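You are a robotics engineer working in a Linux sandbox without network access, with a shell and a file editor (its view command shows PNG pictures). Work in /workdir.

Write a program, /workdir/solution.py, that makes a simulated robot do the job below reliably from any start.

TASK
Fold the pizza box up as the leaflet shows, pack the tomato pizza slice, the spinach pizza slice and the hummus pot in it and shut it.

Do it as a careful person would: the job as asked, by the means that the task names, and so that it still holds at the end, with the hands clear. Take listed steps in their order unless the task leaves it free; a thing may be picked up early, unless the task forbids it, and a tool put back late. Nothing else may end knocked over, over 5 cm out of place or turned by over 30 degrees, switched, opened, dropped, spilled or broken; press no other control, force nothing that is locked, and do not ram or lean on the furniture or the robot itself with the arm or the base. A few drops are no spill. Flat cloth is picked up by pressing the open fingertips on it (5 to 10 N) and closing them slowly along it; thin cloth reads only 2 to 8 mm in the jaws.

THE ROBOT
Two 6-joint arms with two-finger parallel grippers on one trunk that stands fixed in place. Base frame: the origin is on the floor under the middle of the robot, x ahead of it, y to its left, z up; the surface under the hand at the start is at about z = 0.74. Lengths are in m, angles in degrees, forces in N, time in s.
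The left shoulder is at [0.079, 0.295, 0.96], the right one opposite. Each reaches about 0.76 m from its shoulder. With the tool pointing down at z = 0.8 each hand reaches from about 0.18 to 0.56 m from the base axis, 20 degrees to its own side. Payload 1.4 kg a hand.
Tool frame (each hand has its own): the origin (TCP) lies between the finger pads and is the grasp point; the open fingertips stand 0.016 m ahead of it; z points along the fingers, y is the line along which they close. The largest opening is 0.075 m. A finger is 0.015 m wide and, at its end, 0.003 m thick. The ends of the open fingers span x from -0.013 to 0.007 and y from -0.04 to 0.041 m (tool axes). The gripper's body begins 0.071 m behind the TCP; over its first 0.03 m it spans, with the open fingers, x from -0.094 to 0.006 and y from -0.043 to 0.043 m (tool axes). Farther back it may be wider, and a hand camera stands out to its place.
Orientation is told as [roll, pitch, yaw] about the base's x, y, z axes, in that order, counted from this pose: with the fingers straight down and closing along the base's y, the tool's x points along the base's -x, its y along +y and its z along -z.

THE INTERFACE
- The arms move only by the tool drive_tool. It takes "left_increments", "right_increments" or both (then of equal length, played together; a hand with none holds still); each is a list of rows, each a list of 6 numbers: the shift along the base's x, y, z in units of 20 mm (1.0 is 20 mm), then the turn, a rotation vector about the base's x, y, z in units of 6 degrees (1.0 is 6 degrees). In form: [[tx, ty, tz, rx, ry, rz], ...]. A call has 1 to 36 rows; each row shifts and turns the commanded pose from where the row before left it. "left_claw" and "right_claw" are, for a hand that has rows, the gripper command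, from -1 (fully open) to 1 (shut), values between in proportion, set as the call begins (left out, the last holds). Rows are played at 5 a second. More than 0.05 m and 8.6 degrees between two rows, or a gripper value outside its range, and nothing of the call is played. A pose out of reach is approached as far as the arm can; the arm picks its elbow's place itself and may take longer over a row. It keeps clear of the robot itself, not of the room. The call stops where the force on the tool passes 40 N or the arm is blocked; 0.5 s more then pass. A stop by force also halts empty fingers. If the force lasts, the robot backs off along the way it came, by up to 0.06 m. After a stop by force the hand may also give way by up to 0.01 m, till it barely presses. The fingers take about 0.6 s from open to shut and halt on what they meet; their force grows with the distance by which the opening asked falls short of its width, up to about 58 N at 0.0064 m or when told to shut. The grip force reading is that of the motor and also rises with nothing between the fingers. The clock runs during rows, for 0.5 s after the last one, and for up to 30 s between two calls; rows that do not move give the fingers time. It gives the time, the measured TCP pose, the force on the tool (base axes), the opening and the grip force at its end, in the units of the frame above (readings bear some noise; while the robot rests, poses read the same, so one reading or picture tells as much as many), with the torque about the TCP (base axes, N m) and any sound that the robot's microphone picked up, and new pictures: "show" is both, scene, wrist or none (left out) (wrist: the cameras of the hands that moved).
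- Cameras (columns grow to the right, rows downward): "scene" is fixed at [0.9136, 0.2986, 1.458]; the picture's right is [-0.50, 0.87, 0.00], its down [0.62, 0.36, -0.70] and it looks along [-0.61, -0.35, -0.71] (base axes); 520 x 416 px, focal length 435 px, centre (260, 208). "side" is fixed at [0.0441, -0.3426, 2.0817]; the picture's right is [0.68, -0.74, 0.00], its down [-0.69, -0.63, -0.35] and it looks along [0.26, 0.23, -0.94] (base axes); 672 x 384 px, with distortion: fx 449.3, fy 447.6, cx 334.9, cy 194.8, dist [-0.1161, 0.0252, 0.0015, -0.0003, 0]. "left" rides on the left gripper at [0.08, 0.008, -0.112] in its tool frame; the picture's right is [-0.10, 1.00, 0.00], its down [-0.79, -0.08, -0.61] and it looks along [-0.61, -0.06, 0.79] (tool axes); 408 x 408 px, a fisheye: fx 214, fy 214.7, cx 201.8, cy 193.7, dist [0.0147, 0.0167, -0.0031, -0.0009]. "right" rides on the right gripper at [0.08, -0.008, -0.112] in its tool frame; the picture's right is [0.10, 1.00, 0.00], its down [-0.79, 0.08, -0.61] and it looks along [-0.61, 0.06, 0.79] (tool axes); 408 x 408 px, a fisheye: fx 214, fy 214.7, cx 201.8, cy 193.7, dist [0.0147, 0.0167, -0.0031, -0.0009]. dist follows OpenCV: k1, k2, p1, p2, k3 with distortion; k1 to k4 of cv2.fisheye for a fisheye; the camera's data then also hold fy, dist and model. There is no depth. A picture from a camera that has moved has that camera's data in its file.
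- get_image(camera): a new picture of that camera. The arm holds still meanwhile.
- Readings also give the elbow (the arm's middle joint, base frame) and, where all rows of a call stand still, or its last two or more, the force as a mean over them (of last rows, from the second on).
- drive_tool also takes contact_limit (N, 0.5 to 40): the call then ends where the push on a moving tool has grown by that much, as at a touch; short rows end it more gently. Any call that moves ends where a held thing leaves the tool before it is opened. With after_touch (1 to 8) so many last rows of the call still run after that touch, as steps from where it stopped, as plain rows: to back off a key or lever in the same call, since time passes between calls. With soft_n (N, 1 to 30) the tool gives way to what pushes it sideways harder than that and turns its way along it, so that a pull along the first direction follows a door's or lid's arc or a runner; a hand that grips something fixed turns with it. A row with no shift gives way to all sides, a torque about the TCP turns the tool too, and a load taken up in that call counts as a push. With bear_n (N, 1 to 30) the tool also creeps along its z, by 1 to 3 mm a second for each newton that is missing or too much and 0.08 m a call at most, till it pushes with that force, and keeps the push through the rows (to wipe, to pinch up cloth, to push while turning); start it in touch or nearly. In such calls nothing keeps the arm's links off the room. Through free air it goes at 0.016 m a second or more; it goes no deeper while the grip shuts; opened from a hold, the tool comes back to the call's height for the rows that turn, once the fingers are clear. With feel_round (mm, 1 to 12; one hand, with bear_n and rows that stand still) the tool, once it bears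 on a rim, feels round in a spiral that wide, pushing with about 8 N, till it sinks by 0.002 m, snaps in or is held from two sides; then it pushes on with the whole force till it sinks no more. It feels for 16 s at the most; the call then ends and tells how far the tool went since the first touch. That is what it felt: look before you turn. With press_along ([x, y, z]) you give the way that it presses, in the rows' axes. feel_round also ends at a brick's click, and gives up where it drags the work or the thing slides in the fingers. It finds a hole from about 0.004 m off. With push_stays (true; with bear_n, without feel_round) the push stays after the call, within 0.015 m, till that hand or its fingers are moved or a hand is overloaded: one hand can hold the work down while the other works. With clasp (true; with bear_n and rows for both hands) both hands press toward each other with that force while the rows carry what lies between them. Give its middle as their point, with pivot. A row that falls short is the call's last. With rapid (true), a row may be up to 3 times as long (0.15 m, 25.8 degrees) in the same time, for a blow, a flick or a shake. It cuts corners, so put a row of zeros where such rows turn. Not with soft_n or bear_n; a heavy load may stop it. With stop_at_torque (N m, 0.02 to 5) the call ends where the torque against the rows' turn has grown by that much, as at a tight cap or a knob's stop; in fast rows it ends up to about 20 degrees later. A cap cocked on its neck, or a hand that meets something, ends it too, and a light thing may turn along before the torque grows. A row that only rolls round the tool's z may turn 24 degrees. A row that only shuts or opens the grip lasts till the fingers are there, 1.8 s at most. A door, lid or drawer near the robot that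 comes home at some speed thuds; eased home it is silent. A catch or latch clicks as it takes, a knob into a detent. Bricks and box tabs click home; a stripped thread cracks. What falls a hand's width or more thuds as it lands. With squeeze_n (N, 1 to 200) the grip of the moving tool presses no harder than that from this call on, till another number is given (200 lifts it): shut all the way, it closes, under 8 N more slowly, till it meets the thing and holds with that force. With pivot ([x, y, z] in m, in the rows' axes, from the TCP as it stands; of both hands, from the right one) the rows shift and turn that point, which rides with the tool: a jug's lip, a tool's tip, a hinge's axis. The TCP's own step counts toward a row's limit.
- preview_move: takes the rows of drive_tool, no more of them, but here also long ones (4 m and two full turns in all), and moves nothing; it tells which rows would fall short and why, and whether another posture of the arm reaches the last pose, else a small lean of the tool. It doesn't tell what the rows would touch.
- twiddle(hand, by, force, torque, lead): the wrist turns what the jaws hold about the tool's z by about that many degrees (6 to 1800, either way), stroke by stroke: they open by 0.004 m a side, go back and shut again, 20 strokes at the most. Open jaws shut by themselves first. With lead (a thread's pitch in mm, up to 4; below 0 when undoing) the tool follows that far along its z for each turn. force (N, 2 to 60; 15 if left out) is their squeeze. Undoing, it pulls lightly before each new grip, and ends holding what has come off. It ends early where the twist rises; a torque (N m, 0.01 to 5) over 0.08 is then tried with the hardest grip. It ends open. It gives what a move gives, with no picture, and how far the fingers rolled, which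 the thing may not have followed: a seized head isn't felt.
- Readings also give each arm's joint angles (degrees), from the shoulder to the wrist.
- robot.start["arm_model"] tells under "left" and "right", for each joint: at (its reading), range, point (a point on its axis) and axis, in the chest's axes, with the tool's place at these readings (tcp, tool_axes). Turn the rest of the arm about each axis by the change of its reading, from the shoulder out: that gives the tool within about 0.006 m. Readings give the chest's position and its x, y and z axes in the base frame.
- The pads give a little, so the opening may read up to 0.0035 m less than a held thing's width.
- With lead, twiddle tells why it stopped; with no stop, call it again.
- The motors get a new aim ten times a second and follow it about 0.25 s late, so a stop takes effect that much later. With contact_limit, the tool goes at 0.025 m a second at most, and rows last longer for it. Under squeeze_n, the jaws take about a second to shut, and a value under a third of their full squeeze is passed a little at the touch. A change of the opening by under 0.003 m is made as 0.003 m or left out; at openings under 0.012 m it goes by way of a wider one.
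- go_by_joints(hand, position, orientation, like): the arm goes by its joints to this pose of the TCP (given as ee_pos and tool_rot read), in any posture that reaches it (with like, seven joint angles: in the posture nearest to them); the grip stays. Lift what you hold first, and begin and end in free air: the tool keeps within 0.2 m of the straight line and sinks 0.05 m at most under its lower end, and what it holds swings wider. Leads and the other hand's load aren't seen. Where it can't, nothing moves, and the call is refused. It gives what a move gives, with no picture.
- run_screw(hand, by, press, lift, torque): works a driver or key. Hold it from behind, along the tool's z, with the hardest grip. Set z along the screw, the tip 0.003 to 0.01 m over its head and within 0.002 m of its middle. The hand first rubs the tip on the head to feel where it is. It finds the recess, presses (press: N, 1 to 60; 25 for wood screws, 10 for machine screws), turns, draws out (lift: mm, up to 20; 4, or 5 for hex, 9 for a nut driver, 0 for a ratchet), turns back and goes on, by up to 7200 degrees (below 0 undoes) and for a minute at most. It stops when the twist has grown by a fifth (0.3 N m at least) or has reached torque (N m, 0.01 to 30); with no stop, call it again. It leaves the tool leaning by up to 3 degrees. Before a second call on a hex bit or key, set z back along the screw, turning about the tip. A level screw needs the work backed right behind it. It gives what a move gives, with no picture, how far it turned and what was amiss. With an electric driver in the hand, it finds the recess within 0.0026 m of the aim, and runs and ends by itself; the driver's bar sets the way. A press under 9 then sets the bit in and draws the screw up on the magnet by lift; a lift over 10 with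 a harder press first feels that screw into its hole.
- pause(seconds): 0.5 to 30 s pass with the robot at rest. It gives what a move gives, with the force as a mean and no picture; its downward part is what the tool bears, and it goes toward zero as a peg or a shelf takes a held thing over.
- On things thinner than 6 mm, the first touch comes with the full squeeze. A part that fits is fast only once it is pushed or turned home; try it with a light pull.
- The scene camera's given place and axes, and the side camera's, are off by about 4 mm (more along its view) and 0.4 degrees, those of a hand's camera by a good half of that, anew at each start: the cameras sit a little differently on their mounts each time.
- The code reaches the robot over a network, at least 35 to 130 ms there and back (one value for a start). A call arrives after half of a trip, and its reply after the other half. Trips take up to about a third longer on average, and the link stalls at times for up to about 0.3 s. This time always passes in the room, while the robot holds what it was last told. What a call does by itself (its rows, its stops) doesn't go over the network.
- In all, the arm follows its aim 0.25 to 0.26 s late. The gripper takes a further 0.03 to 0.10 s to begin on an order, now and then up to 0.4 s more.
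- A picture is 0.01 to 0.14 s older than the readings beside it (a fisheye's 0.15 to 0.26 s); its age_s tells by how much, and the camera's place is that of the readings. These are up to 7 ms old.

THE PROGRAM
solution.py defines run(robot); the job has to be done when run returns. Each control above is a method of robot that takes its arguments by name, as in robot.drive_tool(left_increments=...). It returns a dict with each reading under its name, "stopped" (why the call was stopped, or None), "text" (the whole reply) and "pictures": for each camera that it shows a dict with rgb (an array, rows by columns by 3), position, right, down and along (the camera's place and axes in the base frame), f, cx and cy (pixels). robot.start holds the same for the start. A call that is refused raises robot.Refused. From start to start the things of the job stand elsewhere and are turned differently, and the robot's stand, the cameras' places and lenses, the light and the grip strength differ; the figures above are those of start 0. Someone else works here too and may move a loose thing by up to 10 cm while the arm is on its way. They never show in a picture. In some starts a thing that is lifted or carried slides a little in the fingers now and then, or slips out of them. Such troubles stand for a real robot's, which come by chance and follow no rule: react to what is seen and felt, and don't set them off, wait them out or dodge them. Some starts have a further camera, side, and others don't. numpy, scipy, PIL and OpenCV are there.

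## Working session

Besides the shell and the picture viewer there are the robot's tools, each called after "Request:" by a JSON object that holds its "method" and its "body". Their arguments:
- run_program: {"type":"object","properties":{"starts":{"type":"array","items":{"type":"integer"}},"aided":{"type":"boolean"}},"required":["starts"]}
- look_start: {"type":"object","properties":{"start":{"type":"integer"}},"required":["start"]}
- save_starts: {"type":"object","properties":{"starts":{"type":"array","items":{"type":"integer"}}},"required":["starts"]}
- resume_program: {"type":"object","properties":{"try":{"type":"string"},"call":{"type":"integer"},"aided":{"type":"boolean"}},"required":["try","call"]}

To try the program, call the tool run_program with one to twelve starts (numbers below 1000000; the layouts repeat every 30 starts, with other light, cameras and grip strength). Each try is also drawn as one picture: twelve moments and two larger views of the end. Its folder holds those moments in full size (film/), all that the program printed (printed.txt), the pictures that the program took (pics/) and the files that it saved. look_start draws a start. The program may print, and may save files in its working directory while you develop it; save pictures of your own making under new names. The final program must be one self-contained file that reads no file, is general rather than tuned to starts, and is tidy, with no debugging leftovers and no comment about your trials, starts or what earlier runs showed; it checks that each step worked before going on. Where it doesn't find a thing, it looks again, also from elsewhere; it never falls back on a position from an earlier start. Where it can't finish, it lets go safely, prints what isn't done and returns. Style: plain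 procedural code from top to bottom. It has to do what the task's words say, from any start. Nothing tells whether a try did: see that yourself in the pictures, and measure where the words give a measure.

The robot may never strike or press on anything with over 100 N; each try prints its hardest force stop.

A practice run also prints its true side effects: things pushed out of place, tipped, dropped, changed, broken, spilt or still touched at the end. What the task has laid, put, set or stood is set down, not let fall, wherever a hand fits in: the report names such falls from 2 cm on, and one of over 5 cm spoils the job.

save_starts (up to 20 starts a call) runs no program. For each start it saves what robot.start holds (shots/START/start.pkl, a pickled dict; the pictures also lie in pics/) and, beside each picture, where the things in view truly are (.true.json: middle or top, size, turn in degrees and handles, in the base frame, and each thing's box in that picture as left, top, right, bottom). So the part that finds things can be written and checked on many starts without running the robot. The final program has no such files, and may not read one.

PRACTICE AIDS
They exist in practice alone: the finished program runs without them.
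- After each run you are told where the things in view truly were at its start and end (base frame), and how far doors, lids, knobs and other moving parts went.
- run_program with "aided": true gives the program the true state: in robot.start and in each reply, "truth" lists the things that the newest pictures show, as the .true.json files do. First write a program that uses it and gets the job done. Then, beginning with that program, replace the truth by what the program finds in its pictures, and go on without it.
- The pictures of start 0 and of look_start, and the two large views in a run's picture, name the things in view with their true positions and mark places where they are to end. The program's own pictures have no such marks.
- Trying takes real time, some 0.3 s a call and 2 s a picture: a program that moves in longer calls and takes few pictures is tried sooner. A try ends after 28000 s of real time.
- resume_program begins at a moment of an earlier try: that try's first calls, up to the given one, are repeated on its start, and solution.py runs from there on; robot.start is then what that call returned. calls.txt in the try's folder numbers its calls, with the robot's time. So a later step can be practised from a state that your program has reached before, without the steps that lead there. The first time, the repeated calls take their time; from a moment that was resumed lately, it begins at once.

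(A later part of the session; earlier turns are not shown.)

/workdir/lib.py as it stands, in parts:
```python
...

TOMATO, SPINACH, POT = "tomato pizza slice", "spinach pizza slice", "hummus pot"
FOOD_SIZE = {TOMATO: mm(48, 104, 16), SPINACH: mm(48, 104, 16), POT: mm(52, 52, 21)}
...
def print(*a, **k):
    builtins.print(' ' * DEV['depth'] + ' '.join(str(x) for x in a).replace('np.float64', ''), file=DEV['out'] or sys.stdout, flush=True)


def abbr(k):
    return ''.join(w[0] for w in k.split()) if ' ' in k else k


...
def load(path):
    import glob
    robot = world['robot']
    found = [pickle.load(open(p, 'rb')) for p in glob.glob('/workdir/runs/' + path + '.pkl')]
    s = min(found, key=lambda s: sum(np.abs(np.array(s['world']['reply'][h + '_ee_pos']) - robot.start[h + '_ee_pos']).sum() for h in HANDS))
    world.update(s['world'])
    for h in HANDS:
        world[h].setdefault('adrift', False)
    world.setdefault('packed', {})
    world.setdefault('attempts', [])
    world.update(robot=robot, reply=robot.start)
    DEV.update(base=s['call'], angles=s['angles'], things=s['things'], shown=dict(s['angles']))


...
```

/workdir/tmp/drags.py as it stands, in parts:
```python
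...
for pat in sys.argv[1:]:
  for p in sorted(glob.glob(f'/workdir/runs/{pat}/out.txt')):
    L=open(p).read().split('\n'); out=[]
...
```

View /workdir/tmp/m.png

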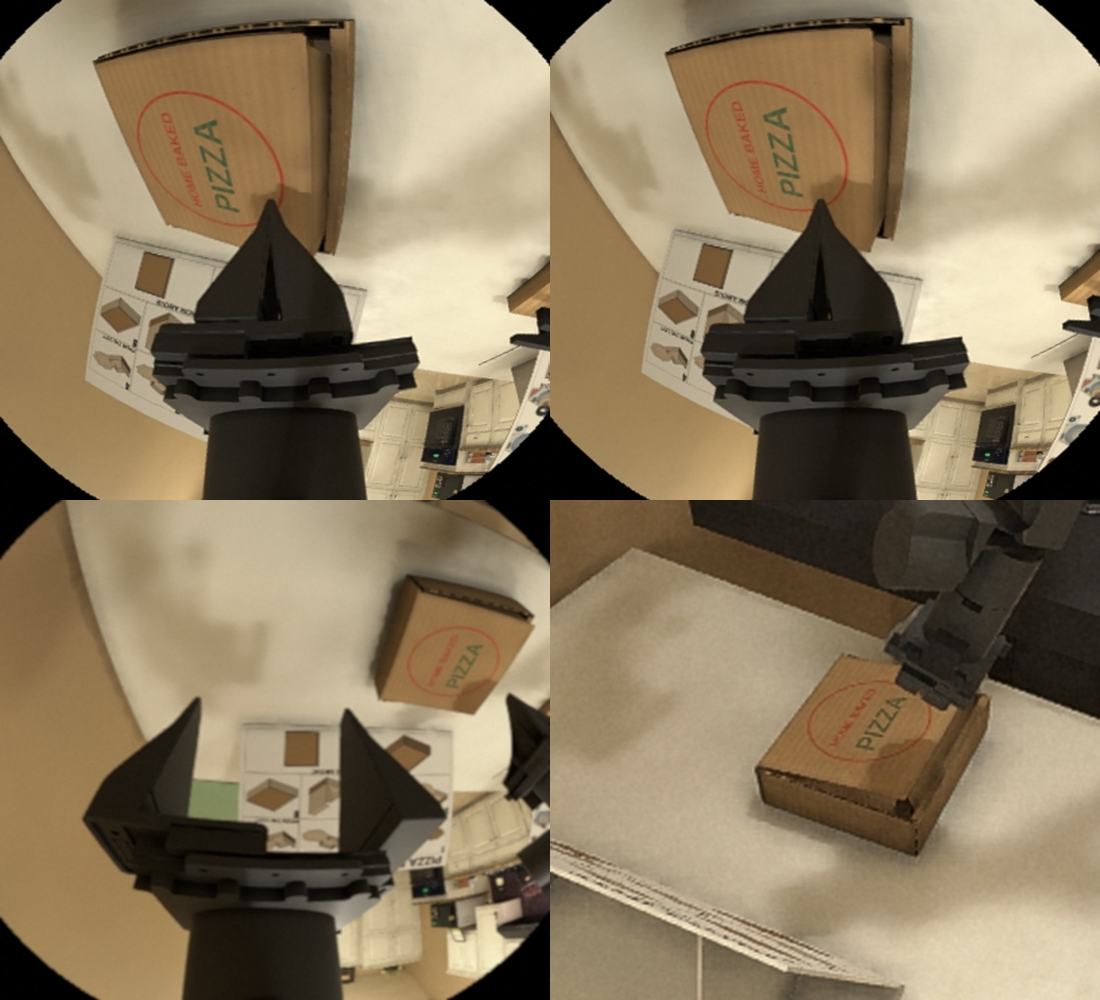

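```bash
cd /workdir && cat > tmp/lidcmp.py <<'EOF'
import sys,glob,pickle,re
sys.path.insert(0,'/workdir')
from lib import *
for d in sorted(glob.glob('/workdir/runs/'+sys.argv[1])):
    fs=sorted(glob.glob(d+'/*_shut_lid.pkl'))
    if not fs: continue
    s=pickle.load(open(fs[0],'rb'))
    a=s['angles']
    o=open(d+'/out.txt').read()
    m=re.findall(r'^t \[.*',o,re.M)
    print(d.split('/')[-1],{abbr(k):round(v,1) for k,v in a.items()}.__repr__().replace("'",""), m[-1] if m else '')
EOF
python3 tmp/lidcmp.py '11[24]_start*'; sed -n '/^def panel_table\|^PANELS/,/^$/p' src/a_geom.py | head -50
```

```text
112_start13 {ns: 89.8, nfe: 89.6, nbe: 89.4, front: 89.4, top: 90.4, inner: 88.8, back: 87.4, nw: 93.7, fs: 89.7, lid: 92.3, ffe: 89.6, fbe: 89.4, flap: 87.3, fw: 88.1} t [-28. -34.  11.] 89 | s [-22.  29.  11.] 90 | h [57. -1. 13.] 99
112_start18 {nfe: 89.6, inner: 89.2, ns: 89.6, nbe: 89.4, nw: 89.6, lid: 94.5, flap: 85.1, back: 87.5, fw: 91.4, fbe: 89.4, front: 89.4, top: 90.0, fs: 89.6, ffe: 89.6} t [-33. -40.  11.] 91 | s [-17.  28.  10.] 91 | h [ 54. -13.  13.] 101
112_start23 {ns: 89.6, nbe: 89.4, back: 87.5, nfe: 89.6, front: 89.4, top: 91.9, nw: 96.0, inner: 87.2, fs: 89.6, lid: 94.2, flap: 85.5, fbe: 89.4, fw: 89.7, ffe: 89.6} t [-24. -39.  11.] 90 | s [-28.  30.  11.] 89 | h [59. -7. 13.] 146
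112_start24 {nbe: 86.7, ns: 89.4, nfe: 89.6, nw: 90.4, lid: 51.7, flap: 35.2, back: 71.0, fw: 90.2, fbe: 90.0, front: 89.4, top: 91.0, fs: 89.4, inner: 88.2, ffe: 89.6} t [-25. -41.  11.] 91 | s [-25.  26.  11.] 89 | h [53. -5. 13.] 15
112_start25 {ns: 89.6, nfe: 89.6, nbe: 89.4, front: 89.4, back: 87.5, top: 89.1, nw: 95.7, inner: 90.1, lid: 92.7, flap: 86.9, fw: 95.0, fbe: 89.4, fs: 89.6, ffe: 89.6} t [-28. -39.  11.] 90 | s [-24.  26.  11.] 90 | h [ 53. -12.  13.] 135
112_start26 {ns: 89.6, nbe: 89.6, nfe: 89.6, back: 87.6, front: 89.4, top: 88.0, nw: 98.7, lid: 94.8, flap: 84.8, fw: 93.4, fbe: 89.6, fs: 89.6, inner: 91.2, ffe: 89.6} t [-27. -38.  11.] 90 | s [-26.  28.  11.] 89 | h [ 56. -13.  13.] 24
112_start27 {ns: 89.6, nfe: 89.6, nbe: 89.6, front: 89.4, top: 90.2, nw: 91.6, back: 87.6, lid: 94.7, flap: 85.0, fw: 91.5, inner: 89.0, fbe: 89.5, fs: 89.6, ffe: 89.6} t [-26. -40.  11.] 90 | s [-26.  25.  11.] 90 | h [53. -2. 13.] 155
112_start29 {ns: 89.6, nbe: 89.4, nfe: 89.6, nw: 90.6, back: 87.6, lid: 94.9, flap: 84.8, fw: 88.9, fbe: 89.6, front: 89.5, top: 83.2, inner: 95.9, fs: 89.6, ffe: 89.6} t [-25. -40.  11.] 90 | s [-27.  20.  11.] 91 | h [52. -3. 13.] 66
114_start0 {ns: 89.6, nfe: 89.6, nbe: 89.4, front: 89.4, back: 86.7, top: 93.5, lid: 84.7, nw: 93.3, flap: 91.5, fw: 89.9, inner: 85.7, fbe: 89.4, ffe: 89.6, fs: 89.6} t [-33. -36.  11.] 89 | s [-26.  34.  11.] 91 | h [56. -8. 13.] 43
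114_start1 {ns: 89.6, nfe: 89.6, nbe: 89.4, front: 89.4, nw: 93.4, back: 86.8, lid: 85.6, fbe: 89.4, fs: 89.6, inner: 85.8, top: 93.4, fw: 87.7, ffe: 89.6, flap: 91.2} t [-33. -40.  11.] 90 | s [-28.  29.  11.] 89 | h [51. -8. 13.] 2
114_start16 {ns: 89.8, nfe: 89.6, nbe: 89.4, front: 89.4, top: 85.7, inner: 93.5, back: 87.6, nw: 90.3, lid: 94.9, flap: 84.8, fw: 88.6, fbe: 89.6, fs: 89.7, ffe: 89.6} t [-27. -40.  11.] 90 | s [-26.  24.  11.] 90 | h [54. -6. 13.] 100
114_start18 {nfe: 89.6, inner: 87.1, ns: 89.6, nbe: 89.4, nw: 91.5, lid: 84.8, flap: 91.5, back: 86.7, fw: 90.5, fbe: 89.4, front: 89.4, top: 92.0, fs: 89.4, ffe: 89.6} t [-34. -40.  11.] 91 | s [-25.  26.  11.] 91 | h [51. -9. 13.] 103
114_start19 {nfe: 89.6, ns: 89.7, inner: 85.7, nbe: 89.4, top: 93.6, front: 89.4, nw: 87.9, back: 87.6, lid: 94.9, flap: 84.7, fw: 90.2, ffe: 89.6, fbe: 89.4, fs: 89.7} t [-24. -42.  11.] 90 | s [-16.  29.  11.] 90 | h [ 60. -11.  13.] 43
114_start2 {ns: 89.4, nbe: 83.3, nfe: 89.6, back: 18.0, nw: 94.2, front: 89.4, top: 91.3, lid: 1.5, inner: 87.9, flap: 69.9, ffe: 89.6, fs: 89.3, fbe: 81.8, fw: 90.1} t [-27. -33.  11.] 90 | s [-14.  29.  11.] 91 | h [ 58. -11.  13.] 2
114_start20 {ns: 89.6, nfe: 89.6, nbe: 89.4, front: 89.4, top: 93.5, inner: 85.7, back: 87.7, nw: 91.8, lid: 94.6, flap: 85.1, fw: 87.9, ffe: 89.6, fs: 89.6, fbe: 89.4} t [-26. -37.  11.] 90 | s [-23.  30.  11.] 90 | h [59. -4. 13.] 85
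114_start23 {ns: 89.7, nbe: 89.4, back: 87.6, nfe: 89.6, front: 89.4, top: 93.5, nw: 95.4, inner: 85.6, fs: 89.6, lid: 94.7, flap: 85.0, fbe: 89.4, fw: 92.1, ffe: 89.6} t [-24. -38.  11.] 90 | s [-25.  30.  11.] 90 | h [53. -5. 13.] 132
114_start6 {ns: 89.6, nbe: 89.4, nfe: 89.6, back: 87.6, front: 89.4, top: 91.8, nw: 93.5, inner: 87.4, lid: 94.6, flap: 85.0, fw: 91.0, fbe: 89.4, fs: 89.6, ffe: 89.6} t [-24. -37.  11.] 89 | s [-20.  30.  11.] 89 | h [59. -6. 13.] 143
114_start7 {ns: 89.7, nbe: 89.4, nfe: 89.6, back: 87.4, nw: 92.1, front: 89.5, top: 81.6, lid: 92.0, flap: 87.5, fw: 89.0, fbe: 89.4, inner: 97.5, fs: 89.7, ffe: 89.6} t [-26. -37.  11.] 90 | s [-25.  25.  11.] 90 | h [53. -9. 13.] 88
PANELS = blank_panels()
HINGES = [name for name in PANELS if name != "floor"]
```

```bash
cd /workdir && cat src/g_pack.py
```

```text
from f_fold import *


# ---------------------------------------------------------------- packing the food

PAD = (0, 0, 7)                                        # mm: the point between the pads that takes the middle of a piece
HOME = mm(380, 130, 740)                               # where the left hand picks things up most easily
PLACES = {TOMATO: (-27, -37), SPINACH: (-27, 29), POT: (53, -4)}
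BAYS = {TOMATO: ((-88, -77), (33, -2)), SPINACH: ((-88, -20), (33, 69)), POT: ((20, -77), (88, 69)), "all": ((-88, -77), (88, 69))}


def width(name):
    return FOOD_SIZE[name][0] * 1000


def foot(name, T, spin=0.0):
    """The frame under the middle of a piece; x runs along a slice."""
    return T @ pose([0, 0, -FOOD_SIZE[name][2]], turn([0, 0, 90 + spin]))


def foot_like(name, frame):
    """The frame under a piece as it was last seen, turned as nearly like this one as its shape allows."""
    spin = heading(frame) - heading(foot(name, world["food"][name]))
    return foot(name, world["food"][name], spin if name == POT else 180 * np.round(spin / 180))


def holding(frame, tilt, z=0.0):
    return spot((0, 0, 10 + z), facing(tilt=tilt), PAD, frame)


def leeway(hand, T, jaws, things, elbow=BENT):
    """How much room a pose leaves: mm from other things, the table and the trunk, and degrees in the joints, also a little higher."""
    points, body = apply(T, hand_points(jaws)), hand_points(jaws)[:, 2] < -0.04
    room = min(clearance(things, points) - 4, 1000 * (points[body, 2].min() - TABLE) - 8, trunk_gap(points))
    for height in (0, 60):
        room = room if room < 0 else min(room, joint_room(hand, raised(T, height), elbow) - 3)
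    return room


def choose_grip(name, T, things):
    """The best way to take a piece that lies so, and to set it into the box: its leeway, frame and tilt."""
    place = world["box"] @ pose(mm(*PLACES[name], 2.6)) if world["angles"]["back"] > 20 else pose(HOME)
    tilts = [tilt for tilt in ((23, 27, 31) if name == POT else range(0, 36, 7))
             if leeway("left", holding(place, tilt), 0, cKDTree([[0, 0, 0]]), STRETCHED) > 0]
    grips = [(leeway("left", holding(foot(name, T, spin), tilt), width(name) + 18, things), foot(name, T, spin), tilt)
             for spin in range(0, 360, 15 if name == POT else 180) for tilt in tilts]
    return max(grips, key=lambda grip: grip[0] if grip[0] < 0 else 20 + min(grip[0], 14) - abs(grip[2] - 10) / 5, default=(-90, T, 0))


def seek(name):
    """Look for a piece of food from one place after another."""
    world["food"].pop(name, None)
    for x, y, tilt, yaw in LOOKOUTS:
        approach("left", over_table(x, y, 0.98, tilt, yaw), jaws=WIDEST, squeeze_n=200)
        views = [take_view(camera) for camera in ("left", *world["cameras"])]
        if find_food(name, views):
            carve(views[0])
            return
    raise NotDone(f"the {name} was not found")


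def see_food(name, hand, reach=0.13):
    """Find a piece anew from where the hand is, and the hand's height with it. Gives whether it lies where it was thought to."""
    before, view = world["food"][name], take_view(hand)
    if not any(find_food(name, [view], before, r) for r in sorted({reach, 0.13})):
        seek(name)
        return False
    rise = rise_of(view, name, world["food"][name])
    print(f"rise {rise:.1f}")
    if abs(rise) > 3:
        correct(hand, raised(true_pose(hand), -rise), true_joints(hand))
        view["pose"] = raised(view["pose"], -rise)
        find_food(name, [view], world["food"][name], 0.032)
    carve(view)
    now = world["food"][name]
    return np.linalg.norm((now - before)[:2, 3]) < 0.02 and (name == POT or abs(now[:3, 0] @ before[:3, 0]) > cosd(15))


def touch_down(hand, T, press):
    """Lower the tool from close above till it bears lightly. Gives by how many mm it stays above the pose."""
    move(hand, T, step=0.005, push=(0, 0, 0))
    high = (true_pose(hand) - T)[2, 3] * 1000
    for _ in range(4):
        follow(hand, [raised(T, high - z) for z in (1, 2, 2, 2)], (0, 0, -press))
        before, high = high, (true_pose(hand) - T)[2, 3] * 1000
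        if before - high < 3:
            break
    print(f"touch {high:.1f} after {_ + 1}")
    return high


def way_in(name, things):
    """The first stretch of the shortest clear way over the table to where a piece can be picked up, or None."""
    T = world["food"][name]
    steps = np.array(list(product(range(-30, 7), range(-12, 25), [0])))
    shifts, start = steps * 0.0125, np.abs(steps).sum(1).argmin()
    places = T[:3, 3] + shifts
    room = things.query(food_rim(name, T)[::2] + shifts[:, None], distance_upper_bound=0.03)[0].min(1) * 1000
    free = (room > min(4, room[start] - 1)) & (places[:, 0] > min(world["near edge"] + 0.05, T[0, 3] - 0.001))
    toll = np.where(free, 4 - 3 * ramp(room, 3, 20), 1e6)
    links = cKDTree(shifts).sparse_distance_matrix(cKDTree(shifts), 0.029).multiply(toll)
    costs, previous = dijkstra(links, indices=start, return_predecessors=True)
    ends = (costs < 2) & (costs > 0) & (steps % 2 == 0).all(1) & (np.linalg.norm(places - world["left"]["points"][1], axis=1) < 0.68)
    for k in sorted(np.where(ends)[0], key=lambda k: costs[k]):
        if choose_grip(name, pose(shifts[k]) @ T, things)[0] > 5:
            most = 0.08 if name == POT else 0.055
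            while np.linalg.norm(shifts[previous[k]]) > 0.8 * most:
                k = previous[k]
            return shifts[k] * min(1, most / np.linalg.norm(shifts[k]))
    return None


def touching(name, along, axes, z=0):
    """The pose with the shut fingertips over a piece, a little way (mm) from its middle."""
    lowest = (7 * (axes[2, 0] < -0.1), -3 * np.clip(3 * axes[2, 1], -1, 1), 16)
    return spot(along + (0, 0, z), axes, lowest, pose(world["food"][name][:3, 3]))


def choose_touch(name, way, things):
    """The hand, the place on a piece and the tool's axes with which to draw it along this way."""
    T, best, chosen = world["food"][name], -np.inf, None
    places = [-5 * unit(way)] if name == POT else [along * T[:3, 1] for along in (0, 22, -22, 41, -41)]
    for hand, along, tilt, swing, spin in product(HANDS, places, (10, 18, 26, 31, 36, 41, 50, 58, 66), (0, 20, -20), (0, 45, -45, 90, -90)):
        bearing = np.degrees(np.arctan2(*(T[:2, 3] - world[hand]["points"][0, :2])[::-1]))
        axes = turn([0, 0, bearing + swing]) @ facing(tilt=tilt) @ turn([0, 0, spin])
        ease = -np.linalg.norm(along) / 12 - tilt / 20 - abs(swing) / 20 - abs(spin) / 45 - 3 * (hand == "right")
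        ease -= 12 * (name != POT) * ramp(tilt, 34, 48)     # tilted further, the pads no longer touch
        rating = ease + 12
        for share in (0, 0.5, 1):
            if rating > best:
                room = leeway(hand, pose(share * way) @ touching(name, along, axes), 0, things, STRETCHED - 6 * share)
                rating = min(rating, ease + room / 2 - 30 * (room < 0))
        if rating > best:
            best, chosen = rating, (hand, along, axes)
    print(f"touch rating {best:.1f} {chosen[:2]} z {chosen[2][:, 2].round(2).tolist()} x {chosen[2][:, 0].round(2).tolist()}")
    return chosen


def draw_in(name):
    """Slide a piece, under the lightly pressing fingertips, toward where it can be picked up."""
    things, follows, press = obstacles(name), 0.94, 4
    way = way_in(name, things)
    way = (0.02 * unit((HOME - world["food"][name][:3, 3]) * [1, 1, 0]) if way is None else way) / follows
    hand, along, axes = choose_touch(name, way, things)
    park(OTHER[hand])
    approach(hand, touching(name, along, axes, 60), 105 if hand == "left" else 200, jaws=0, squeeze_n=200)
    if see_food(name, hand):
        move(hand, touching(name, along, axes, 14))
        settle(hand, touching(name, along, axes, 14), 3)
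        if -9 < touch_down(hand, touching(name, along, axes), press) < 12:
            T = true_pose(hand)
            path = between(T, pose(way) @ T, 0.003)
            for k in range(0, len(path), 4):
                if (T - true_pose(hand))[2, 3] < 0.005:
                    follow(hand, path[k:k + 4], 0.5 * press * unit(way) @ world["box"][:3, :3] - [0, 0, press], fade=1, rest=0)
                    print(f"  tip {(true_pose(hand) - T)[:3, 3] * 1000} J3 {read_joints(hand)[2]:.0f}")
                    DEV['peek'] and peek(hand, 'drag')
            world["food"][name] = pose((true_pose(hand) - T)[:3, 3] * [follows, follows, 0]) @ world["food"][name]
        print(f"dragged {way * 1000} tip {apply(true_pose(hand), mm(7, 0, 16)) * 1000} true {DEV['things'].get(name, {}).get('centre')}")
        let_up(hand, 80)
        see_food(name, hand)
    park("right")


def pick(name, frame, tilt):
    """Take a piece by its sides. Gives its pose in the frame under the fingers, or None."""
    approach("left", holding(frame, tilt, 60), jaws=width(name) + 18, squeeze_n=200)
    if in_box(frame):
        look("left")
    for z, reach in ((32, 0.024 if in_box(frame) else 0.13), (27, 0.024)):
        if not see_food(name, "left", reach):
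            return None
        frame = foot_like(name, frame)
        move("left", holding(frame, tilt, z), step=0.01)
        settle("left", holding(frame, tilt, z), 1.5)
    for astray in (0.0035 if name == POT else 0.008, 0.007 if name == POT else 0.014):
        high = touch_down("left", holding(frame, tilt), 1.5)
        if high > 9:
            break
        correct("left", raised(true_pose("left"), -high), true_joints("left"))
        find_food(name, [take_view("left")], world["food"][name], 0.024)
        frame = foot_like(name, frame)
        off = (frame[:3, 3] - apply(true_pose("left"), mm(*PAD))) @ frame[:3, :3]
        peek("left", f"high {high:.1f} off {off[:2] * 1000}")
        if abs(off[0]) < astray and abs(off[1]) < astray + 0.003:
            if shut_on(name):
                return pose([off[0], 0, 0]) @ inverse(frame) @ world["food"][name]
            break
        move("left", raised(true_pose("left"), 9), holding(frame, tilt, 9), step=0.006)
        settle("left", holding(frame, tilt, 9))
    stay("left", 3, jaws=width(name) + 18, squeeze_n=200)
    move("left", lifted(true_pose("left"), 60))
    if high > 9:
        draw_in(name)
    return None


def holds(name):
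    return -12 < opening("left") - width(name) < 3


def shut_on(name):
    for _ in range(3):
        if opening("left") > width(name) + 1:
            stay("left", 6, jaws=0, squeeze_n=5 if name == POT else 3.5)
    peek("left", "shut")
    return holds(name)


def place_for(name):
    """Where in the box a piece goes: its usual place, or a little farther from what is packed already."""
    outline = apply(inverse(foot(name, pose())), food_rim(name, pose()))[:, :2] * 1000
    outline = np.vstack([outline, [(x, side * (width(name) / 2 + 8)) for x in (-8, 8) for side in (-1, 1)]])
    shifts = np.stack(np.meshgrid(*[np.arange(-6.0, 7)] * 2), -1).reshape(-1, 2)
    points = (shifts + PLACES[name])[:, None] + outline
    others = np.vstack([[1, 1, 0]] + [food_rim(other, T) for other, T in world["packed"].items()])[:, :2] * 1000
    room = np.min([cKDTree(others).query(points)[0], 86 - np.abs(points[..., 0]), 73 - np.abs(points[..., 1] + 3)], 0).min(1)
    return shifts[np.argmax(np.minimum(room, 6) - 0.15 * np.linalg.norm(shifts, axis=1))] + PLACES[name]


def lower(T):
    """Lower the left hand in stages till it, or what it holds, bears. Gives by how many mm it stays above the pose."""
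    for z in (22, 7):
        move("left", raised(T, z), step=0.008)
        if (true_pose("left") - T)[2, 3] * 1000 > z + 7:
            return (true_pose("left") - T)[2, 3] * 1000
        settle("left", raised(T, z), 1.2)
    return touch_down("left", T, 1.5)


def set_down(name, T, most=11):
    """Lower the held piece and let go, unless it comes to rest too many mm too high. Gives by how many it did."""
    high = lower(T)
    peek("left", f"set {high:.1f}")
    if high < most:
        stay("left", 4, jaws=width(name) + 7, squeeze_n=200)
    move("left", raised(true_pose("left"), 65 - high), step=0.012)
    return high


def carry(name, goal):
    """Take the held piece to a pose, no higher than the things on the way require."""
    things, load = obstacles(name), np.vstack([hand_points(60), RING * 0.055 + mm(*TIP), RING * 0.03 + mm(*TIP)])
    for height in (66, 100, 130):
        ends = lifted(true_pose("left"), height), lifted(goal, height)
        if clearance(things, np.vstack([apply(T, load) for T in between(*ends, 0.015, 10)])) > 9:
            break
    move("left", *ends, goal, step=0.015)


def put(name, tilt, seat):
    """Lay the held piece in the box; if it then lies too far along, take it as before and set it right. Gives whether it lies there."""
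    def under():
        return world["box"] @ pose(mm(*place, 2.6) - [seat[0, 3], 0, 0])

    place = place_for(name)
    carry(name, holding(under(), tilt, 62))
    views = look("left")
    frame = true_pose("left") @ inverse(holding(pose(), tilt))
    T, score = search_food(views[:1], name, frame @ seat, 0.024, 0)
    print("in hand", (inverse(frame) @ T)[:2, 3] * 1000, round(score, 2), "was", round(seat[0, 3] * 1000, 1), "to", place)
    if score > 0.45 and abs((inverse(frame) @ T)[1, 3]) < 0.005:
        seat[0, 3] = (inverse(frame) @ T)[0, 3]
    for tries_left in range(4, -1, -1):
        if not holds(name):
            return False
        high = set_down(name, holding(under(), tilt))
        if high >= 11:
            seat[0, 3] += np.sign(place[0]) * (0.007 if high > 28 else -0.005)
            continue
        world["food"][name] = under() @ seat
        review()
        astray = world["packed"].get(name, pose())[:2, 3] * 1000 - place
        if name not in world["packed"] or abs(astray[0]) < 4 + 3 * lies_well(name) or abs(astray[1]) > 8 or not tries_left:
            return True
        approach("left", holding(under(), tilt, 62), jaws=width(name) + 10, squeeze_n=200)
        look("left")
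        world["food"][name] = world["box"] @ world["packed"].pop(name)
        if lower(holding(under(), tilt)) < 7:
            shut_on(name)
        move("left", raised(true_pose("left"), 22), step=0.008)
        seat[0, 3] += astray[0] / 1000
    return False


def take(name):
    """Bring a piece within reach and pick it up. Gives the hand's tilt and the piece's pose under the fingers, or None."""
    picks = 0
    for _ in range(12):
        rating, frame, tilt = choose_grip(name, world["food"][name], obstacles(name))
        print("grip", round(rating, 1), frame[:2, 3] * 1000, round(heading(frame)), tilt)
        picks = (picks + 1) * (rating > 0 and picks < 3)
        seat = pick(name, frame, tilt) if picks else draw_in(name)
        if seat is not None:
            return tilt, seat
    return None


def lay_aside(name, tilt, seat, needed):
    """Lay the held piece on the table, clear of all things and of the room that is needed."""
    def rating(frame):
        rim = food_rim(name, frame @ seat)[::2]
        room = min(clearance(things, rim), clearance(needed, rim), 1000 * (rim[:, 0].min() - world["near edge"]) + 10, 20)
        if room > 5:
            room = min(room, 8 + leeway("left", holding(frame, tilt), width(name) + 18, things))
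        return room - 30 * np.linalg.norm(frame[:3, 3] - HOME)

    things = obstacles(name)
    places = product(world["near edge"] + np.arange(0.02, 0.32, 0.015), np.arange(0.05, 0.4, 0.02), range(-90, 91, 30))
    frame = max((pose([x, y, TABLE], turn([0, 0, spin])) for x, y, spin in places), key=rating)
    print("aside", frame[:2, 3] * 1000, round(heading(frame)), round(rating(frame), 1))
    carry(name, holding(frame, tilt, 40))
    set_down(name, holding(frame, tilt), np.inf)
    world["food"][name] = frame @ seat
    see_food(name, "left")


def make_room(stage, cost):
    """Lay aside the food that keeps the box from a much better place for a stage. Gives whether there was any."""
    box, least = choose_station(stage, cKDTree(other_things()))
    needed = room_needed(stage, box)
    names = [name for name, T in world["food"].items() if least < cost - 40 and clearance(needed, food_rim(name, T)) < 10]
    for name in names:
        park("right")
        held = take(name)
        if held:
            lay_aside(name, *held, needed)
    return bool(names)


def fetch(name):
    """Pick a piece up and lay it in the box, or else back on the table. Gives whether it lies in the box."""
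    held = take(name)
    try:
        return bool(held) and put(name, *held)
    finally:
        if held and holds(name):
            lay_aside(name, *held, room_needed("pack", world["box"]))


def review():
    """See how the pieces lie in the box."""
    approach("left", spot((-10, 0, 110), facing(tilt=12)), jaws=WIDEST, squeeze_n=200)
    views = look("left")
    for name in PLACES:
        T = world["box"] @ world["packed"].pop(name) if name in world["packed"] else world["food"].get(name)
        if T is not None and in_box(T):
            world["food"].pop(name, None)
            if any(find_food(name, views, T, reach) for reach in (0.024, 0.1)) and in_box(world["food"][name]):
                world["packed"][name] = inverse(world["box"]) @ world["food"].pop(name)
                print(name[0], world["packed"][name][:2, 3] * 1000, round(heading(world["packed"][name])))


def lies_well(name):
    """Whether a piece is in the box, and leaves room for the pieces to come and for the lid's wings and flap."""
    if name not in world["packed"]:
        return False
    low, high = BAYS["all" if len(world["packed"]) == len(PLACES) else name]
    rim = food_rim(name, world["packed"][name])[:, :2] * 1000
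    return (rim > low).all() and (rim < high).all()


def hindrance(name):
    """Nothing for a piece that can be picked up where it lies; the more, the farther off another is, or if it is hemmed in."""
    if name not in world["food"] or choose_grip(name, world["food"][name], obstacles(name))[0] > 0:
        return 0.0
    return np.linalg.norm(world["food"][name][:3, 3] - HOME) + (way_in(name, obstacles(name)) is None)


def unpacked():
    return [name for name in PLACES if not lies_well(name)]


def pack_next():
    """Pack the missing piece that is easiest to get at."""
    place_box("pack")
    park("right")
    name = min(unpacked(), key=lambda name: world["attempts"].count(name) // 2 + hindrance(name))
    world["attempts"].append(name)
    if name in world["packed"]:
        world["food"][name] = world["box"] @ world["packed"].pop(name)
    if name not in world["food"]:
        seek(name)
    if not fetch(name):
        seek(name)
        review()
    return not unpacked()
```

```bash
cd /workdir && for k in 0 1 18 19 2 6 20 23 16 7; do echo "== $k"; sed -n '/> pack_next/,/> shut_lid/p' runs/114_start$k/out.txt | grep -E "^ *(t|s|h) \[|in hand|> put" | sed -E 's/ +/ /g; s/\.[0-9]+//g; s/ pizza slice//; s/> put/PUT/' | cut -c1-70 | tr '\n' ';'; echo; done; sed -n '/^def food_rim/,/^$/p' src/*.py; grep -n "FOOD_SIZE =" src/*.py
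```

```text
== 0
 PUT tomato 0; in hand [18 1] 0 was 1 to [-27. -37.]; t [-32 -35] -91; PUT spinach 7; in hand [3 2] 0 was 3 to [-27. 29.]; t [-32 -36] -91; s [-24 32] -91; PUT hummus pot 23; in hand [34 -3] 0 was 1 to [ 54. -10.]; t [-32 -36] -91; s [-24 32] -91; PUT hummus pot 23; in hand [4 0. ] 0 was -1 to [ 54. -10.]; t [-32 -36] -92; s [-24 33] -91; h [ 57 -10] -15;t [-33. -36. 11.] 89 | s [-26. 34. 11.] 91 | h [56. -8. 13.] 43;
== 1
 PUT spinach 7; in hand [-0 2] 0 was -3 to [-27. 29.]; s [-26 28] 89; PUT hummus pot 23; in hand [ 2 -0] 1 was 6 to [54. -8.]; s [-26 28] 89; h [50 -8] 75; PUT tomato 0; in hand [ 0 -1] 0 was -1 to [-30. -38.]; t [-32 -39. ] 89; s [-27 27] 90; h [50 -8] 75;t [-33. -40. 11.] 90 | s [-28. 29. 11.] 89 | h [51. -8. 13.] 2;
== 18
 PUT tomato 0; in hand [18 3. ] 0 was -0 to [-27. -37.]; t [-33 -33] -90; PUT hummus pot 31; in hand [ 9 -0] 0 was 3 to [53. -4.]; t [-33 -33] -90; h [62 -1] 14; t [-33. -33.] -90; h [51 -0] 14; PUT spinach 35; in hand [-1 3. ] 0 was -6 to [-29. 33.]; t [-31. -35] -87; s [-27. 31] -92; h [53 -3] 14;t [-34. -40. 11.] 91 | s [-25. 26. 11.] 91 | h [51. -9. 13.] 103;
== 19
 PUT tomato 7; in hand [-0 -2] 0 was -0 to [-27. -37.]; t [-24 -35] 89; PUT spinach 14; in hand [5 3] 0 was 2 to [-27. 29.]; t [-23 -42] 88; s [-25 29] 90; PUT hummus pot 31; in hand [-1 0] 0 was -0 to [55. -4.]; t [-26. -37] 92; s [-22 34] 90; h [61 -6] 30;t [-24. -42. 11.] 90 | s [-16. 29. 11.] 90 | h [ 60. -11. 13.] 43;
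== 2
 PUT tomato 28; in hand [ 2 -2] 0 was -1 to [-27. -37.]; t [-10 -33] -91; t [-10 -33] -91; PUT tomato 14; in hand [-1 3. ] 0 was -3 to [-27. -37.]; t [-27 -32] -91; PUT spinach 35; in hand [-7 -8] 0 was -0 to [-27. 30.]; t [-28. -32] -91; s [-21 25] 88; PUT hummus pot 31; in hand [-5 0] 0 was -1 to [ 56. -10.]; t [-27 -32] -91; s [-25. 27] 90; h [ 57 -13] 1;t [-27. -33. 11.] 90 | s [-14. 29. 11.] 91 | h [ 58. -11. 13.] 2;
== 6
 PUT tomato 14; in hand [-0 -2] 0 was -2 to [-27. -37.]; t [-24 -30] 88; PUT spinach 28; in hand [-9 2] 0 was 0 to [-27. 32.]; t [-23 -35] 89; s [-21 31] -89; PUT hummus pot 31; in hand [-3 0] 0 was -0 to [57. -4.]; t [-24 -35] 88; s [-21 30] -89; h [59 -3] 15;t [-24. -37. 11.] 89 | s [-20. 30. 11.] 89 | h [59. -6. 13.] 143;
== 20
 PUT tomato 7; in hand [ 1 -2] 0 was -1 to [-27. -37.]; t [-26 -37] 90; PUT spinach 14; in hand [0. 2] 0 was -0 to [-27. 29.]; t [-26 -37] 89; s [-25 27] -92; PUT hummus pot 27; in hand [-8 6] 0 was -3 to [55. -4.]; t [-26 -37] 89; s [-25 30] -86; h [60 -3] 0;t [-26. -37. 11.] 90 | s [-23. 30. 11.] 90 | h [59. -4. 13.] 85;
== 23
 PUT tomato 7; in hand [0 3] 0 was -0 to [-27. -37.]; t [-23 -37] -90; PUT spinach 0; in hand [-1 1] 0 was -2 to [-27. 29.]; t [-24 -37] -91; s [-23 28] -91; PUT hummus pot 31; in hand [-0 0. ] 0 was -0 to [56. -5.]; t [-23 -37] -91; s [-28 28] -90; h [54 -3] 0;t [-24. -38. 11.] 90 | s [-25. 30. 11.] 90 | h [53. -5. 13.] 132;
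== 16
 PUT tomato 7; in hand [-0 -3. ] 0 was -5 to [-27. -37.]; t [-26 -36. ] 90; PUT spinach 7; in hand [-35 35] 0 was -0 to [-27. 29.]; t [-25 -35] 90; PUT spinach 7; in hand [0 2] 0 was 1 to [-27. 29.]; t [-26 -35] 91; s [-26. 29] -91; PUT hummus pot 31; in hand [3 0] 0 was -2 to [55. -3.]; t [-27 -35] 94; s [-26 30] -91; h [64 -6] -75; t [-26 -34] 91; s [-27 30] -90; h [65 -5] -7; PUT hummus pot 23; in hand [-2 -0] 0 was -1 to [55. -5.]; t [-27 -40] 90; s [-28 24] -90; h [55 -4] -15;t [-27. -40. 11.] 90 | s [-26. 24. 11.] 90 | h [54. -6. 13.] 100;
== 7
 PUT tomato 14; in hand [-2 5] 0 was -7 to [-27. -37.]; t [-19 -36] 90; t [-27 -35. ] 90; PUT hummus pot 27; in hand [ 1 -0] 0 was -1 to [54. 0.]; t [-30 -34] 90; h [56 1] 15; PUT spinach 35; in hand [-10 3] 0 was -4 to [-27. 29.]; t [-29 -30. ] 92; s [-4 30] 90; t [-29. -32] 90; s [-25 28] 91; PUT hummus pot 23; in hand [-1 -1. ] 0 was -2 to [55. -6.]; t [-26. -37] 89; s [-24. 22] 89; h [54 -7] -15;t [-26. -37. 11.] 90 | s [-25. 25. 11.] 90 | h [53. -9. 13.] 88;
def food_rim(name, T, margin=0.0):
    """Points round the top and the bottom of a piece."""
    size = FOOD_SIZE[name]
    corners = np.sign(RING[3::6]) * (size / 2 + margin)
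    rim = RING * (size[0] / 2 + margin) if name == POT else np.linspace(corners, np.roll(corners, 1, 0), 20).reshape(-1, 3)
    return apply(T, np.vstack([rim, rim - [0, 0, size[2]]]))

src/b_track.py:291:FOOD_SIZE = {TOMATO: mm(48, 104, 16), SPINACH: mm(48, 104, 16), POT: mm(52, 52, 21)}
```

```bash
cd /workdir && sed -n '1,150p' src/f_fold.py
```

```text
from e_place import *


# ---------------------------------------------------------------- folding the box

SIDES, WINGS = ("near side", "far side"), ("far wing", "near wing")
EARS = ("far back ear", "near back ear", "near front ear", "far front ear")
LATCHED = {"top": 82.0, "inner": 97.0, **dict.fromkeys(("front", *SIDES, *EARS[2:]), 89.5)}
STARTED = 9                                            # degrees from which a finger can push a panel up by its edge


def ray(angle):
    return np.array([cosd(angle), sind(angle)])


def sprung_back(angle):
    return max(0.0, 0.64 * (angle - 17))


def crease_frame(name, along):
    """In the box's frame: x runs out over the flat panel and y along its crease. Also the panel's length and width (mm)."""
    _, point, axis, outline = PANELS[name]
    C = pose(point + np.abs(axis) * along / 1000, np.stack([np.cross([0, 0, 1.0], axis), -axis, [0, 0, 1]], 1))
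    length, width = np.ptp(outline @ C[:2, :2], axis=0) * 1000
    return C, length - 2.8 * (name == "inner"), width


def first_lift(name, along, inside):
    """Start a flat panel: pinch it from so many mm inside its crease to its edge, and roll the hand over the inner finger."""
    C, length, _ = crease_frame(name, along)
    yaw = max((90, -90), key=lambda yaw: min(8, joint_room("right", spot(apply(C, mm(22, 0, 30)) * 1000, facing(yaw)), STEADY)))
    axes = turn(2.3 * C[:3, 1]) @ facing(yaw * abs(C[0, 0]))
    inner, wide, clear = -np.sign(axes[:, 1] @ C[:3, 0]), length + 15, 9 + length * sind(world["angles"][name])
    trail = []

    def at(z, jaws=wide):
        return spot(apply(C, mm(-inside, 0, z + 1.3)) * 1000, axes, (0, inner * jaws / 2, 16))

    def down(press):
        """The push is leant a little, to where the arm yields less."""
        J = forward("right", true_joints("right"))[1][:3]
        return press * (28 * J @ (J[2] / STIFFNESS) * [1, 1, 0] @ world["box"][:3, :3] - [0, 0, 1])

    approach("right", at(clear + 18), jaws=wide, squeeze_n=200)
    look("right")
    if (world["box"] @ C)[0, 3] < world["near edge"] + 0.01:
        raise Halted("the crease is not over the table")
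    move("right", at(clear + 12), at(clear), step=0.008)
    settle("right", at(clear))
    world["play"][name] = 3.0
    move("right", at(0), step=0.003, push=(0, 0, 0))
    follow("right", [at(0)] * 3, (0, 0, -12))
    follow("right", [at(0, wide - 13 * min(1, k / 4)) for k in range(7)], (0, 0, -12), jaws=0, squeeze_n=9)
    T = true_pose("right")
    follow("right", [T] * 4, down(24))
    follow("right", [T] * 2, down(24), jaws=0, squeeze_n=17)
    T = inverse(world["box"]) @ true_pose("right")
    print(f"pinched {opening('right') - length:.1f}, inner finger at", (apply(inverse(C) @ T, mm(0, inner * opening("right") / 2, 16)) * 1000).round(1))
    pivot, angle = apply(T, mm(0, inner * opening("right") / 2, 16)) * 1000, 0
    while angle < 42 and opening("right") > 0.6 * length:
        finger = (0, inner * opening("right") / 2, 16)
        follow("right", [spot(pivot, turn(-C[:3, 1] * (angle + k)) @ T[:3, :3], finger) for k in (2, 4, 6)],
               down(24 - 0.3 * max(0, angle - 12)), finger)
        angle += 6
        trail.append(round(opening("right") - length, 1))
    print("rolled", trail)
    world["angles"][name] += sprung_back(angle - 6 * (opening("right") < 0.6 * length))
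    world["play"][name] = 1.0
    T = true_pose("right")
    follow("right", [T] * 3 + [raised(T, z) for z in (2, 4, 6)], jaws=opening("right") + 8, squeeze_n=200)
    play("right", [world["right"]["command"]] * 2, WIDEST)
    move("right", T @ pose([0, 0, -0.045]), at(70))


def start_panel(name, along, stage):
    for inside in (5, 7.5, 3):
        if world["angles"][name] < STARTED:
            place_box(stage)
            park("left")
            first_lift(name, along, inside)


def sweep(name, along, axes, top):
    """With the outer finger, push a started panel over to an angle from which it springs back to where it belongs."""
    C, length, width = crease_frame(name, along)
    finger = (7 * (abs(axes[2, 0]) > 0.1), np.sign(axes[:, 1] @ C[:3, 0]) * WIDEST / 2, 16)
    axes, start, bias = turn(4 * C[:3, 1]) @ axes, world["angles"][name], 0.0
    edge = length * ray(start) + 1.3 * ray(start - 90)
    lap = min(14.0, edge[1])                           # how far the fingertip reaches down past the edge
    grip = min(3.8, 1.5 + 2.5 * cosd(start))

    def at(out, up):
        return spot(apply(C, mm(out + bias, 0, up)) * 1000, axes, finger)

    def here():
        return apply(inverse(C), where("right", finger) / 1000)[::2] * 1000 - [bias, 0]

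    def state():
        """The panel's angle as the fingertip tells it, and how far from the crease that bears on it."""
        out, up = here()
        if out > 1.3:
            return np.degrees(np.arctan2(up + lap, out) + 1.3 / length), np.clip(up if out < 8 else length, length - lap - 6, length - lap)
        return np.degrees(np.arctan2(up, out) + 1.3 / np.hypot(out, up)), np.hypot(out, up)

    def place(angle, lever):
        return 1.3 * ray(angle - 90) + (length * ray(angle) - [0, lap] if angle < 90 else lever * ray(angle))

    def force(angle, lever, extra):
        moment = 0.88 * width * ramp(angle - start, -4, 17 + 0.56 * start) + 150 * (name in SIDES) * ramp(angle, 133, 142)
        if angle >= 90:
            return (moment / lever + extra) * ray(angle + 90) - ray(angle) * np.clip(1 + 0.4 * (lever - length + 10), 0.5, 3)
        inward = max(moment / length / max(sind(angle), 0.85), grip * (angle < 60)) + extra * max(sind(angle), 0.65)
        return np.array([-1, np.clip(((moment / length + extra) / inward - sind(angle)) / max(cosd(angle), 0.5), -0.3, 0.3)]) * inward

    def go(places, forces, fade):
        follow("right", [at(*p) for p in places], np.array(forces) @ C[:3, [0, 2]].T, finger, fade=fade)

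    touch = edge - [0, lap]
    approach("right", at(edge[0] + 13, 70), jaws=WIDEST, squeeze_n=200)
    look("right")
    move("right", at(*edge + [13, 10]), step=0.01)
    settle("right", at(*edge + [13, 10]), 2)
    move("right", at(*touch + [12, 1]), step=0.005, push=(0, 0, 0))
    expect(name, start, 90)
    go([touch + [max(0, 12 - 3 * k), 0] for k in range(9)], [(-grip * ramp(k, 3, 6), 0) for k in range(9)], 1)
    if start < 35:
        correct("right", raised(true_pose("right"), max(0, -here()[1])), true_joints("right"))
        bias = np.clip(here()[0] - edge[0], -6, 3)
    extra, checks = 0.8, [70, 115] * (name in WINGS)
    for _ in range(40):
        if checks and (state()[0] > checks[0] or extra > 3):
            track(**{name: state()[0]})
            look("right", shift=0.005)
            checks, bias = checks[1:], 0.0
            print("felt", state())
            expect(name, start, 90)
        angle, lever = state()
        if angle > top - 2 or extra > 4.4:
            break
        step = np.clip(0.6 * (top - angle), 4, 11)
        angles = angle + step * np.array([0.33, 0.67, 1])
        go([place(a, lever) for a in angles], [force(a, lever, extra) for a in angles], 2)
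        DEV['peek'] and peek("right", f"felt {state()[0]:.0f} here {here()} extra {extra:.1f}", finger)
        extra = np.clip(0.95 * extra + 0.07 * (0.8 * step - state()[0] + angle), -2, 4.5)
    angle, lever = state()
    print(f"swept to {angle:.0f} lever {lever:.0f} extra {extra:.1f}")
    angles = np.linspace(angle, max(sprung_back(angle) - 2, 60), 7)[1:]
    go([place(a, lever) for a in angles], [force(a, lever, 0) * share for a, share in zip(angles, np.linspace(0.6, 0, 6))], 1)
    (out, up), bias = place(angles[-1], lever), 0.0
    move("right", at(out + 12, up + 6), at(out + 14, 90), step=0.01)
```

```bash
cd /workdir && sed -n '/^def raise_lid_parts/,$p' src/f_fold.py; sed -n '/^def raise_wing\|^def raise_flap/,/^$/p' src/f_fold.py | head -5; grep -n "^def " src/f_fold.py
```

```text
def raise_lid_parts():
    for name, along, stage in (("near wing", -220, "near wing"), ("far wing", -220, "lid"), ("flap", 0, "lid")):
        start_panel(name, along, stage)
    place_box("lid")
    approach("right", spot((60, -260, 110), facing(90, 12)))
    press_down("left", 0, -58, facing(0, -20), 26)
    for name, pull in zip(WINGS, (2.5, -2.5)):
        if STARTED <= world["angles"][name] < 84:
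            brace("left", (pull, 0, -26))
            sweep(name, -187, facing(90, 12), 165)
            look("right", shift=0.004)
    if STARTED <= world["angles"]["flap"] < 32:
        brace("left", (0, -2, -26))
        sweep("flap", 0, facing(), 100)
        look("right", shift=0.004)
    let_up("left")
    return min(world["angles"][name] for name in WINGS) >= 84 and world["angles"]["flap"] >= 32


def raise_back():
    """Take the lid by its flap and swing it up, taut, so that the back wall folds; then bend the flap in."""
    crease = (0, 0, 30)

    def at(angle, lean, back=0):
        return spot((-20, -81.5 - 202.7 * cosd(angle), 1.3 + 202.7 * sind(angle)), facing(0, lean, 30), (0, 0, 30 + back))

    start = world["angles"]["back"] + 0.76 * world["angles"]["lid"]
    lean = np.interp(start, [0, 45], [15, -5])
    approach("right", at(start, lean, 80), 105 + 3 * start, jaws=66, squeeze_n=200)
    look("right")
    move("right", at(start, lean, 2), step=0.01)
    settle("right", at(start, lean, 1), 2)
    follow("right", [at(start, lean)] * 8, jaws=0, squeeze_n=30)
    for name, angle in (("back", 40), ("lid", 2), ("flap", 45)):
        expect(name, angle, 15)
    way = [(start, lean, 4, 0)] + [row for row in [(20, 8, 4, 0.6), (45, -2, 4, 0.9), (70, -12, 4, 1)] if row[0] > start + 5]
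    for rows in stretches(way + [(97, -22, 4, 1.2), (97, -22, 4, 1.2), (70, -28, 2, 0), (48, -52, 2, -1), (48, -25, 1, -0.5), (48, -5, 0, 0)], 9):
        if opening("right") > 1.2:
            follow("right", [at(*row[:2]) for row in rows], [(0, *(pull * ray(180 - a) + lift * ray(90 - a))) for a, _, pull, lift in rows], crease)
    stay("right", 3, jaws=60, squeeze_n=200)
    move("right", true_pose("right") @ pose([0, 0, -0.06]))
    look("right")


def stand_back():
    place_box("lid")
    press_down("left", 0, -10, facing(0, -27, 8), 18)
    raise_back()
    let_up("left")
    return world["angles"]["back"] >= 28
12:def ray(angle):
16:def sprung_back(angle):
20:def crease_frame(name, along):
28:def first_lift(name, along, inside):
75:def start_panel(name, along, stage):
83:def sweep(name, along, axes, top):
154:def raise_side(name, stage, lifts, hold, tilt):
169:def raise_near_side():
173:def raise_far_side():
177:def twist_ear(name):
204:def fold_ears():
217:def wall_top(angle):
222:def expect_front(wall, bend):
227:def scoop():
247:def prebend(short):
274:def roll():
320:def seat():
337:def fold_front():
366:def raise_lid_parts():
385:def raise_back():
410:def stand_back():
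```

```bash
cd /workdir && cat > tmp/wings.py <<'EOF'
import sys,glob,pickle,re
sys.path.insert(0,'/workdir')
for d in sorted(glob.glob('/workdir/runs/'+sys.argv[1])):
    fs=sorted(glob.glob(d+'/*_raise_lid_parts.pkl')); gs=sorted(glob.glob(d+'/*_shut_lid.pkl')); hs=sorted(glob.glob(d+'/*_pack_next.pkl'))
    if not fs: continue
    out=[]
    for f in (fs[-1:],hs[-1:],gs[:1]):
        if f:
            s=pickle.load(open(f[0],'rb')); a=s['angles']; out.append(f"{a['near wing']:.0f},{a['far wing']:.0f} ({s['world']['angles']['near wing']:.0f},{s['world']['angles']['far wing']:.0f}) b{a['back']:.0f} l{a['lid']:.0f} f{a['flap']:.0f}")
    o=open(d+'/out.txt').read()
    o=o[o.index('> raise_lid_parts'):]
    print(d.split('/')[-1],' | '.join(out), re.findall(r'swept to (\d+)',o))
EOF
python3 tmp/wings.py '11[24]_start*'
```

```text
112_start13 95,88 (96,91) b0 l-0 f44 | 95,88 (94,91) b37 l4 f44 | 94,88 (90,89) b87 l92 f87 ['168', '169', '101']
112_start18 90,92 (92,94) b0 l-0 f50 | 90,92 (91,93) b32 l-1 f45 | 90,91 (89,93) b88 l94 f85 ['170', '165', '98']
112_start23 97,90 (97,93) b0 l-0 f52 | 97,90 (97,90) b39 l2 f43 | 96,90 (97,91) b88 l94 f86 ['163', '168', '101']
112_start24 91,91 (103,93) b0 l-0 f43 | 91,90 (89,92) b34 l3 f44 | 90,90 (89,91) b71 l52 f35 ['166', '166', '100']
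112_start25 96,95 (97,97) b0 l-0 f52 | 96,95 (94,97) b36 l6 f42 | 96,95 (94,97) b88 l93 f87 ['161', '103', '167']
112_start26 100,94 (96,96) b0 l-0 f52 | 100,94 (100,95) b35 l4 f44 | 99,93 (102,97) b88 l95 f85 ['170', '170', '102']
112_start27 92,92 (94,95) b0 l-0 f51 | 92,92 (93,95) b36 l-1 f46 | 92,92 (92,93) b88 l95 f85 ['165', '164', '102']
112_start29 92,89 (91,91) b0 l-0 f54 | 91,89 (92,90) b34 l20 f40 | 91,89 (90,90) b88 l95 f85 ['165', '168', '106']
112_start7 -1,96 (-1,98) b0 l-0 f51 ['164', '101']
114_start0 94,90 (93,94) b0 l-0 f50 | 94,90 (93,93) b38 l-0 f44 | 93,90 (95,92) b87 l85 f92 ['166', '165', '101']
114_start1 94,85 (93,88) b0 l-0 f48 | 94,85 (94,87) b39 l-0 f46 | 93,88 (94,84) b87 l86 f91 ['164', '168', '98']
114_start16 91,89 (92,92) b0 l-0 f49 | 91,89 (92,91) b35 l-1 f48 | 90,89 (91,91) b88 l95 f85 ['166', '164', '99']
114_start18 92,91 (92,93) b0 l-0 f50 | 92,91 (92,92) b36 l-0 f45 | 92,90 (91,92) b87 l85 f92 ['164', '164', '99']
114_start19 85,93 (86,95) b0 l-0 f59 | 85,93 (86,94) b39 l-0 f45 | 88,90 (84,95) b88 l95 f85 ['175', '164', '122']
114_start2 94,92 (95,94) b0 l-0 f48 | 94,92 (94,95) b32 l2 f45 | 94,90 (91,92) b18 l2 f70 ['169', '167', '99']
114_start20 93,88 (92,90) b0 l-0 f51 | 93,88 (92,90) b40 l-0 f43 | 92,88 (92,88) b88 l95 f85 ['165', '166', '99']
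114_start23 96,93 (96,95) b0 l-0 f52 | 96,93 (93,94) b40 l-0 f44 | 95,92 (93,93) b88 l95 f85 ['167', '167', '103']
114_start3 91,91 (93,93) b0 l-0 f52 | 91,91 (89,94) b34 l-1 f45 ['167', '164', '103']
114_start6 94,94 (96,96) b0 l-0 f52 | 94,94 (94,96) b37 l3 f45 | 94,91 (94,96) b88 l95 f85 ['174', '166', '101']
114_start7 93,89 (94,91) b0 l-0 f51 | 93,89 (92,91) b35 l20 f37 | 92,89 (91,91) b87 l92 f88 ['166', '163', '99']
```

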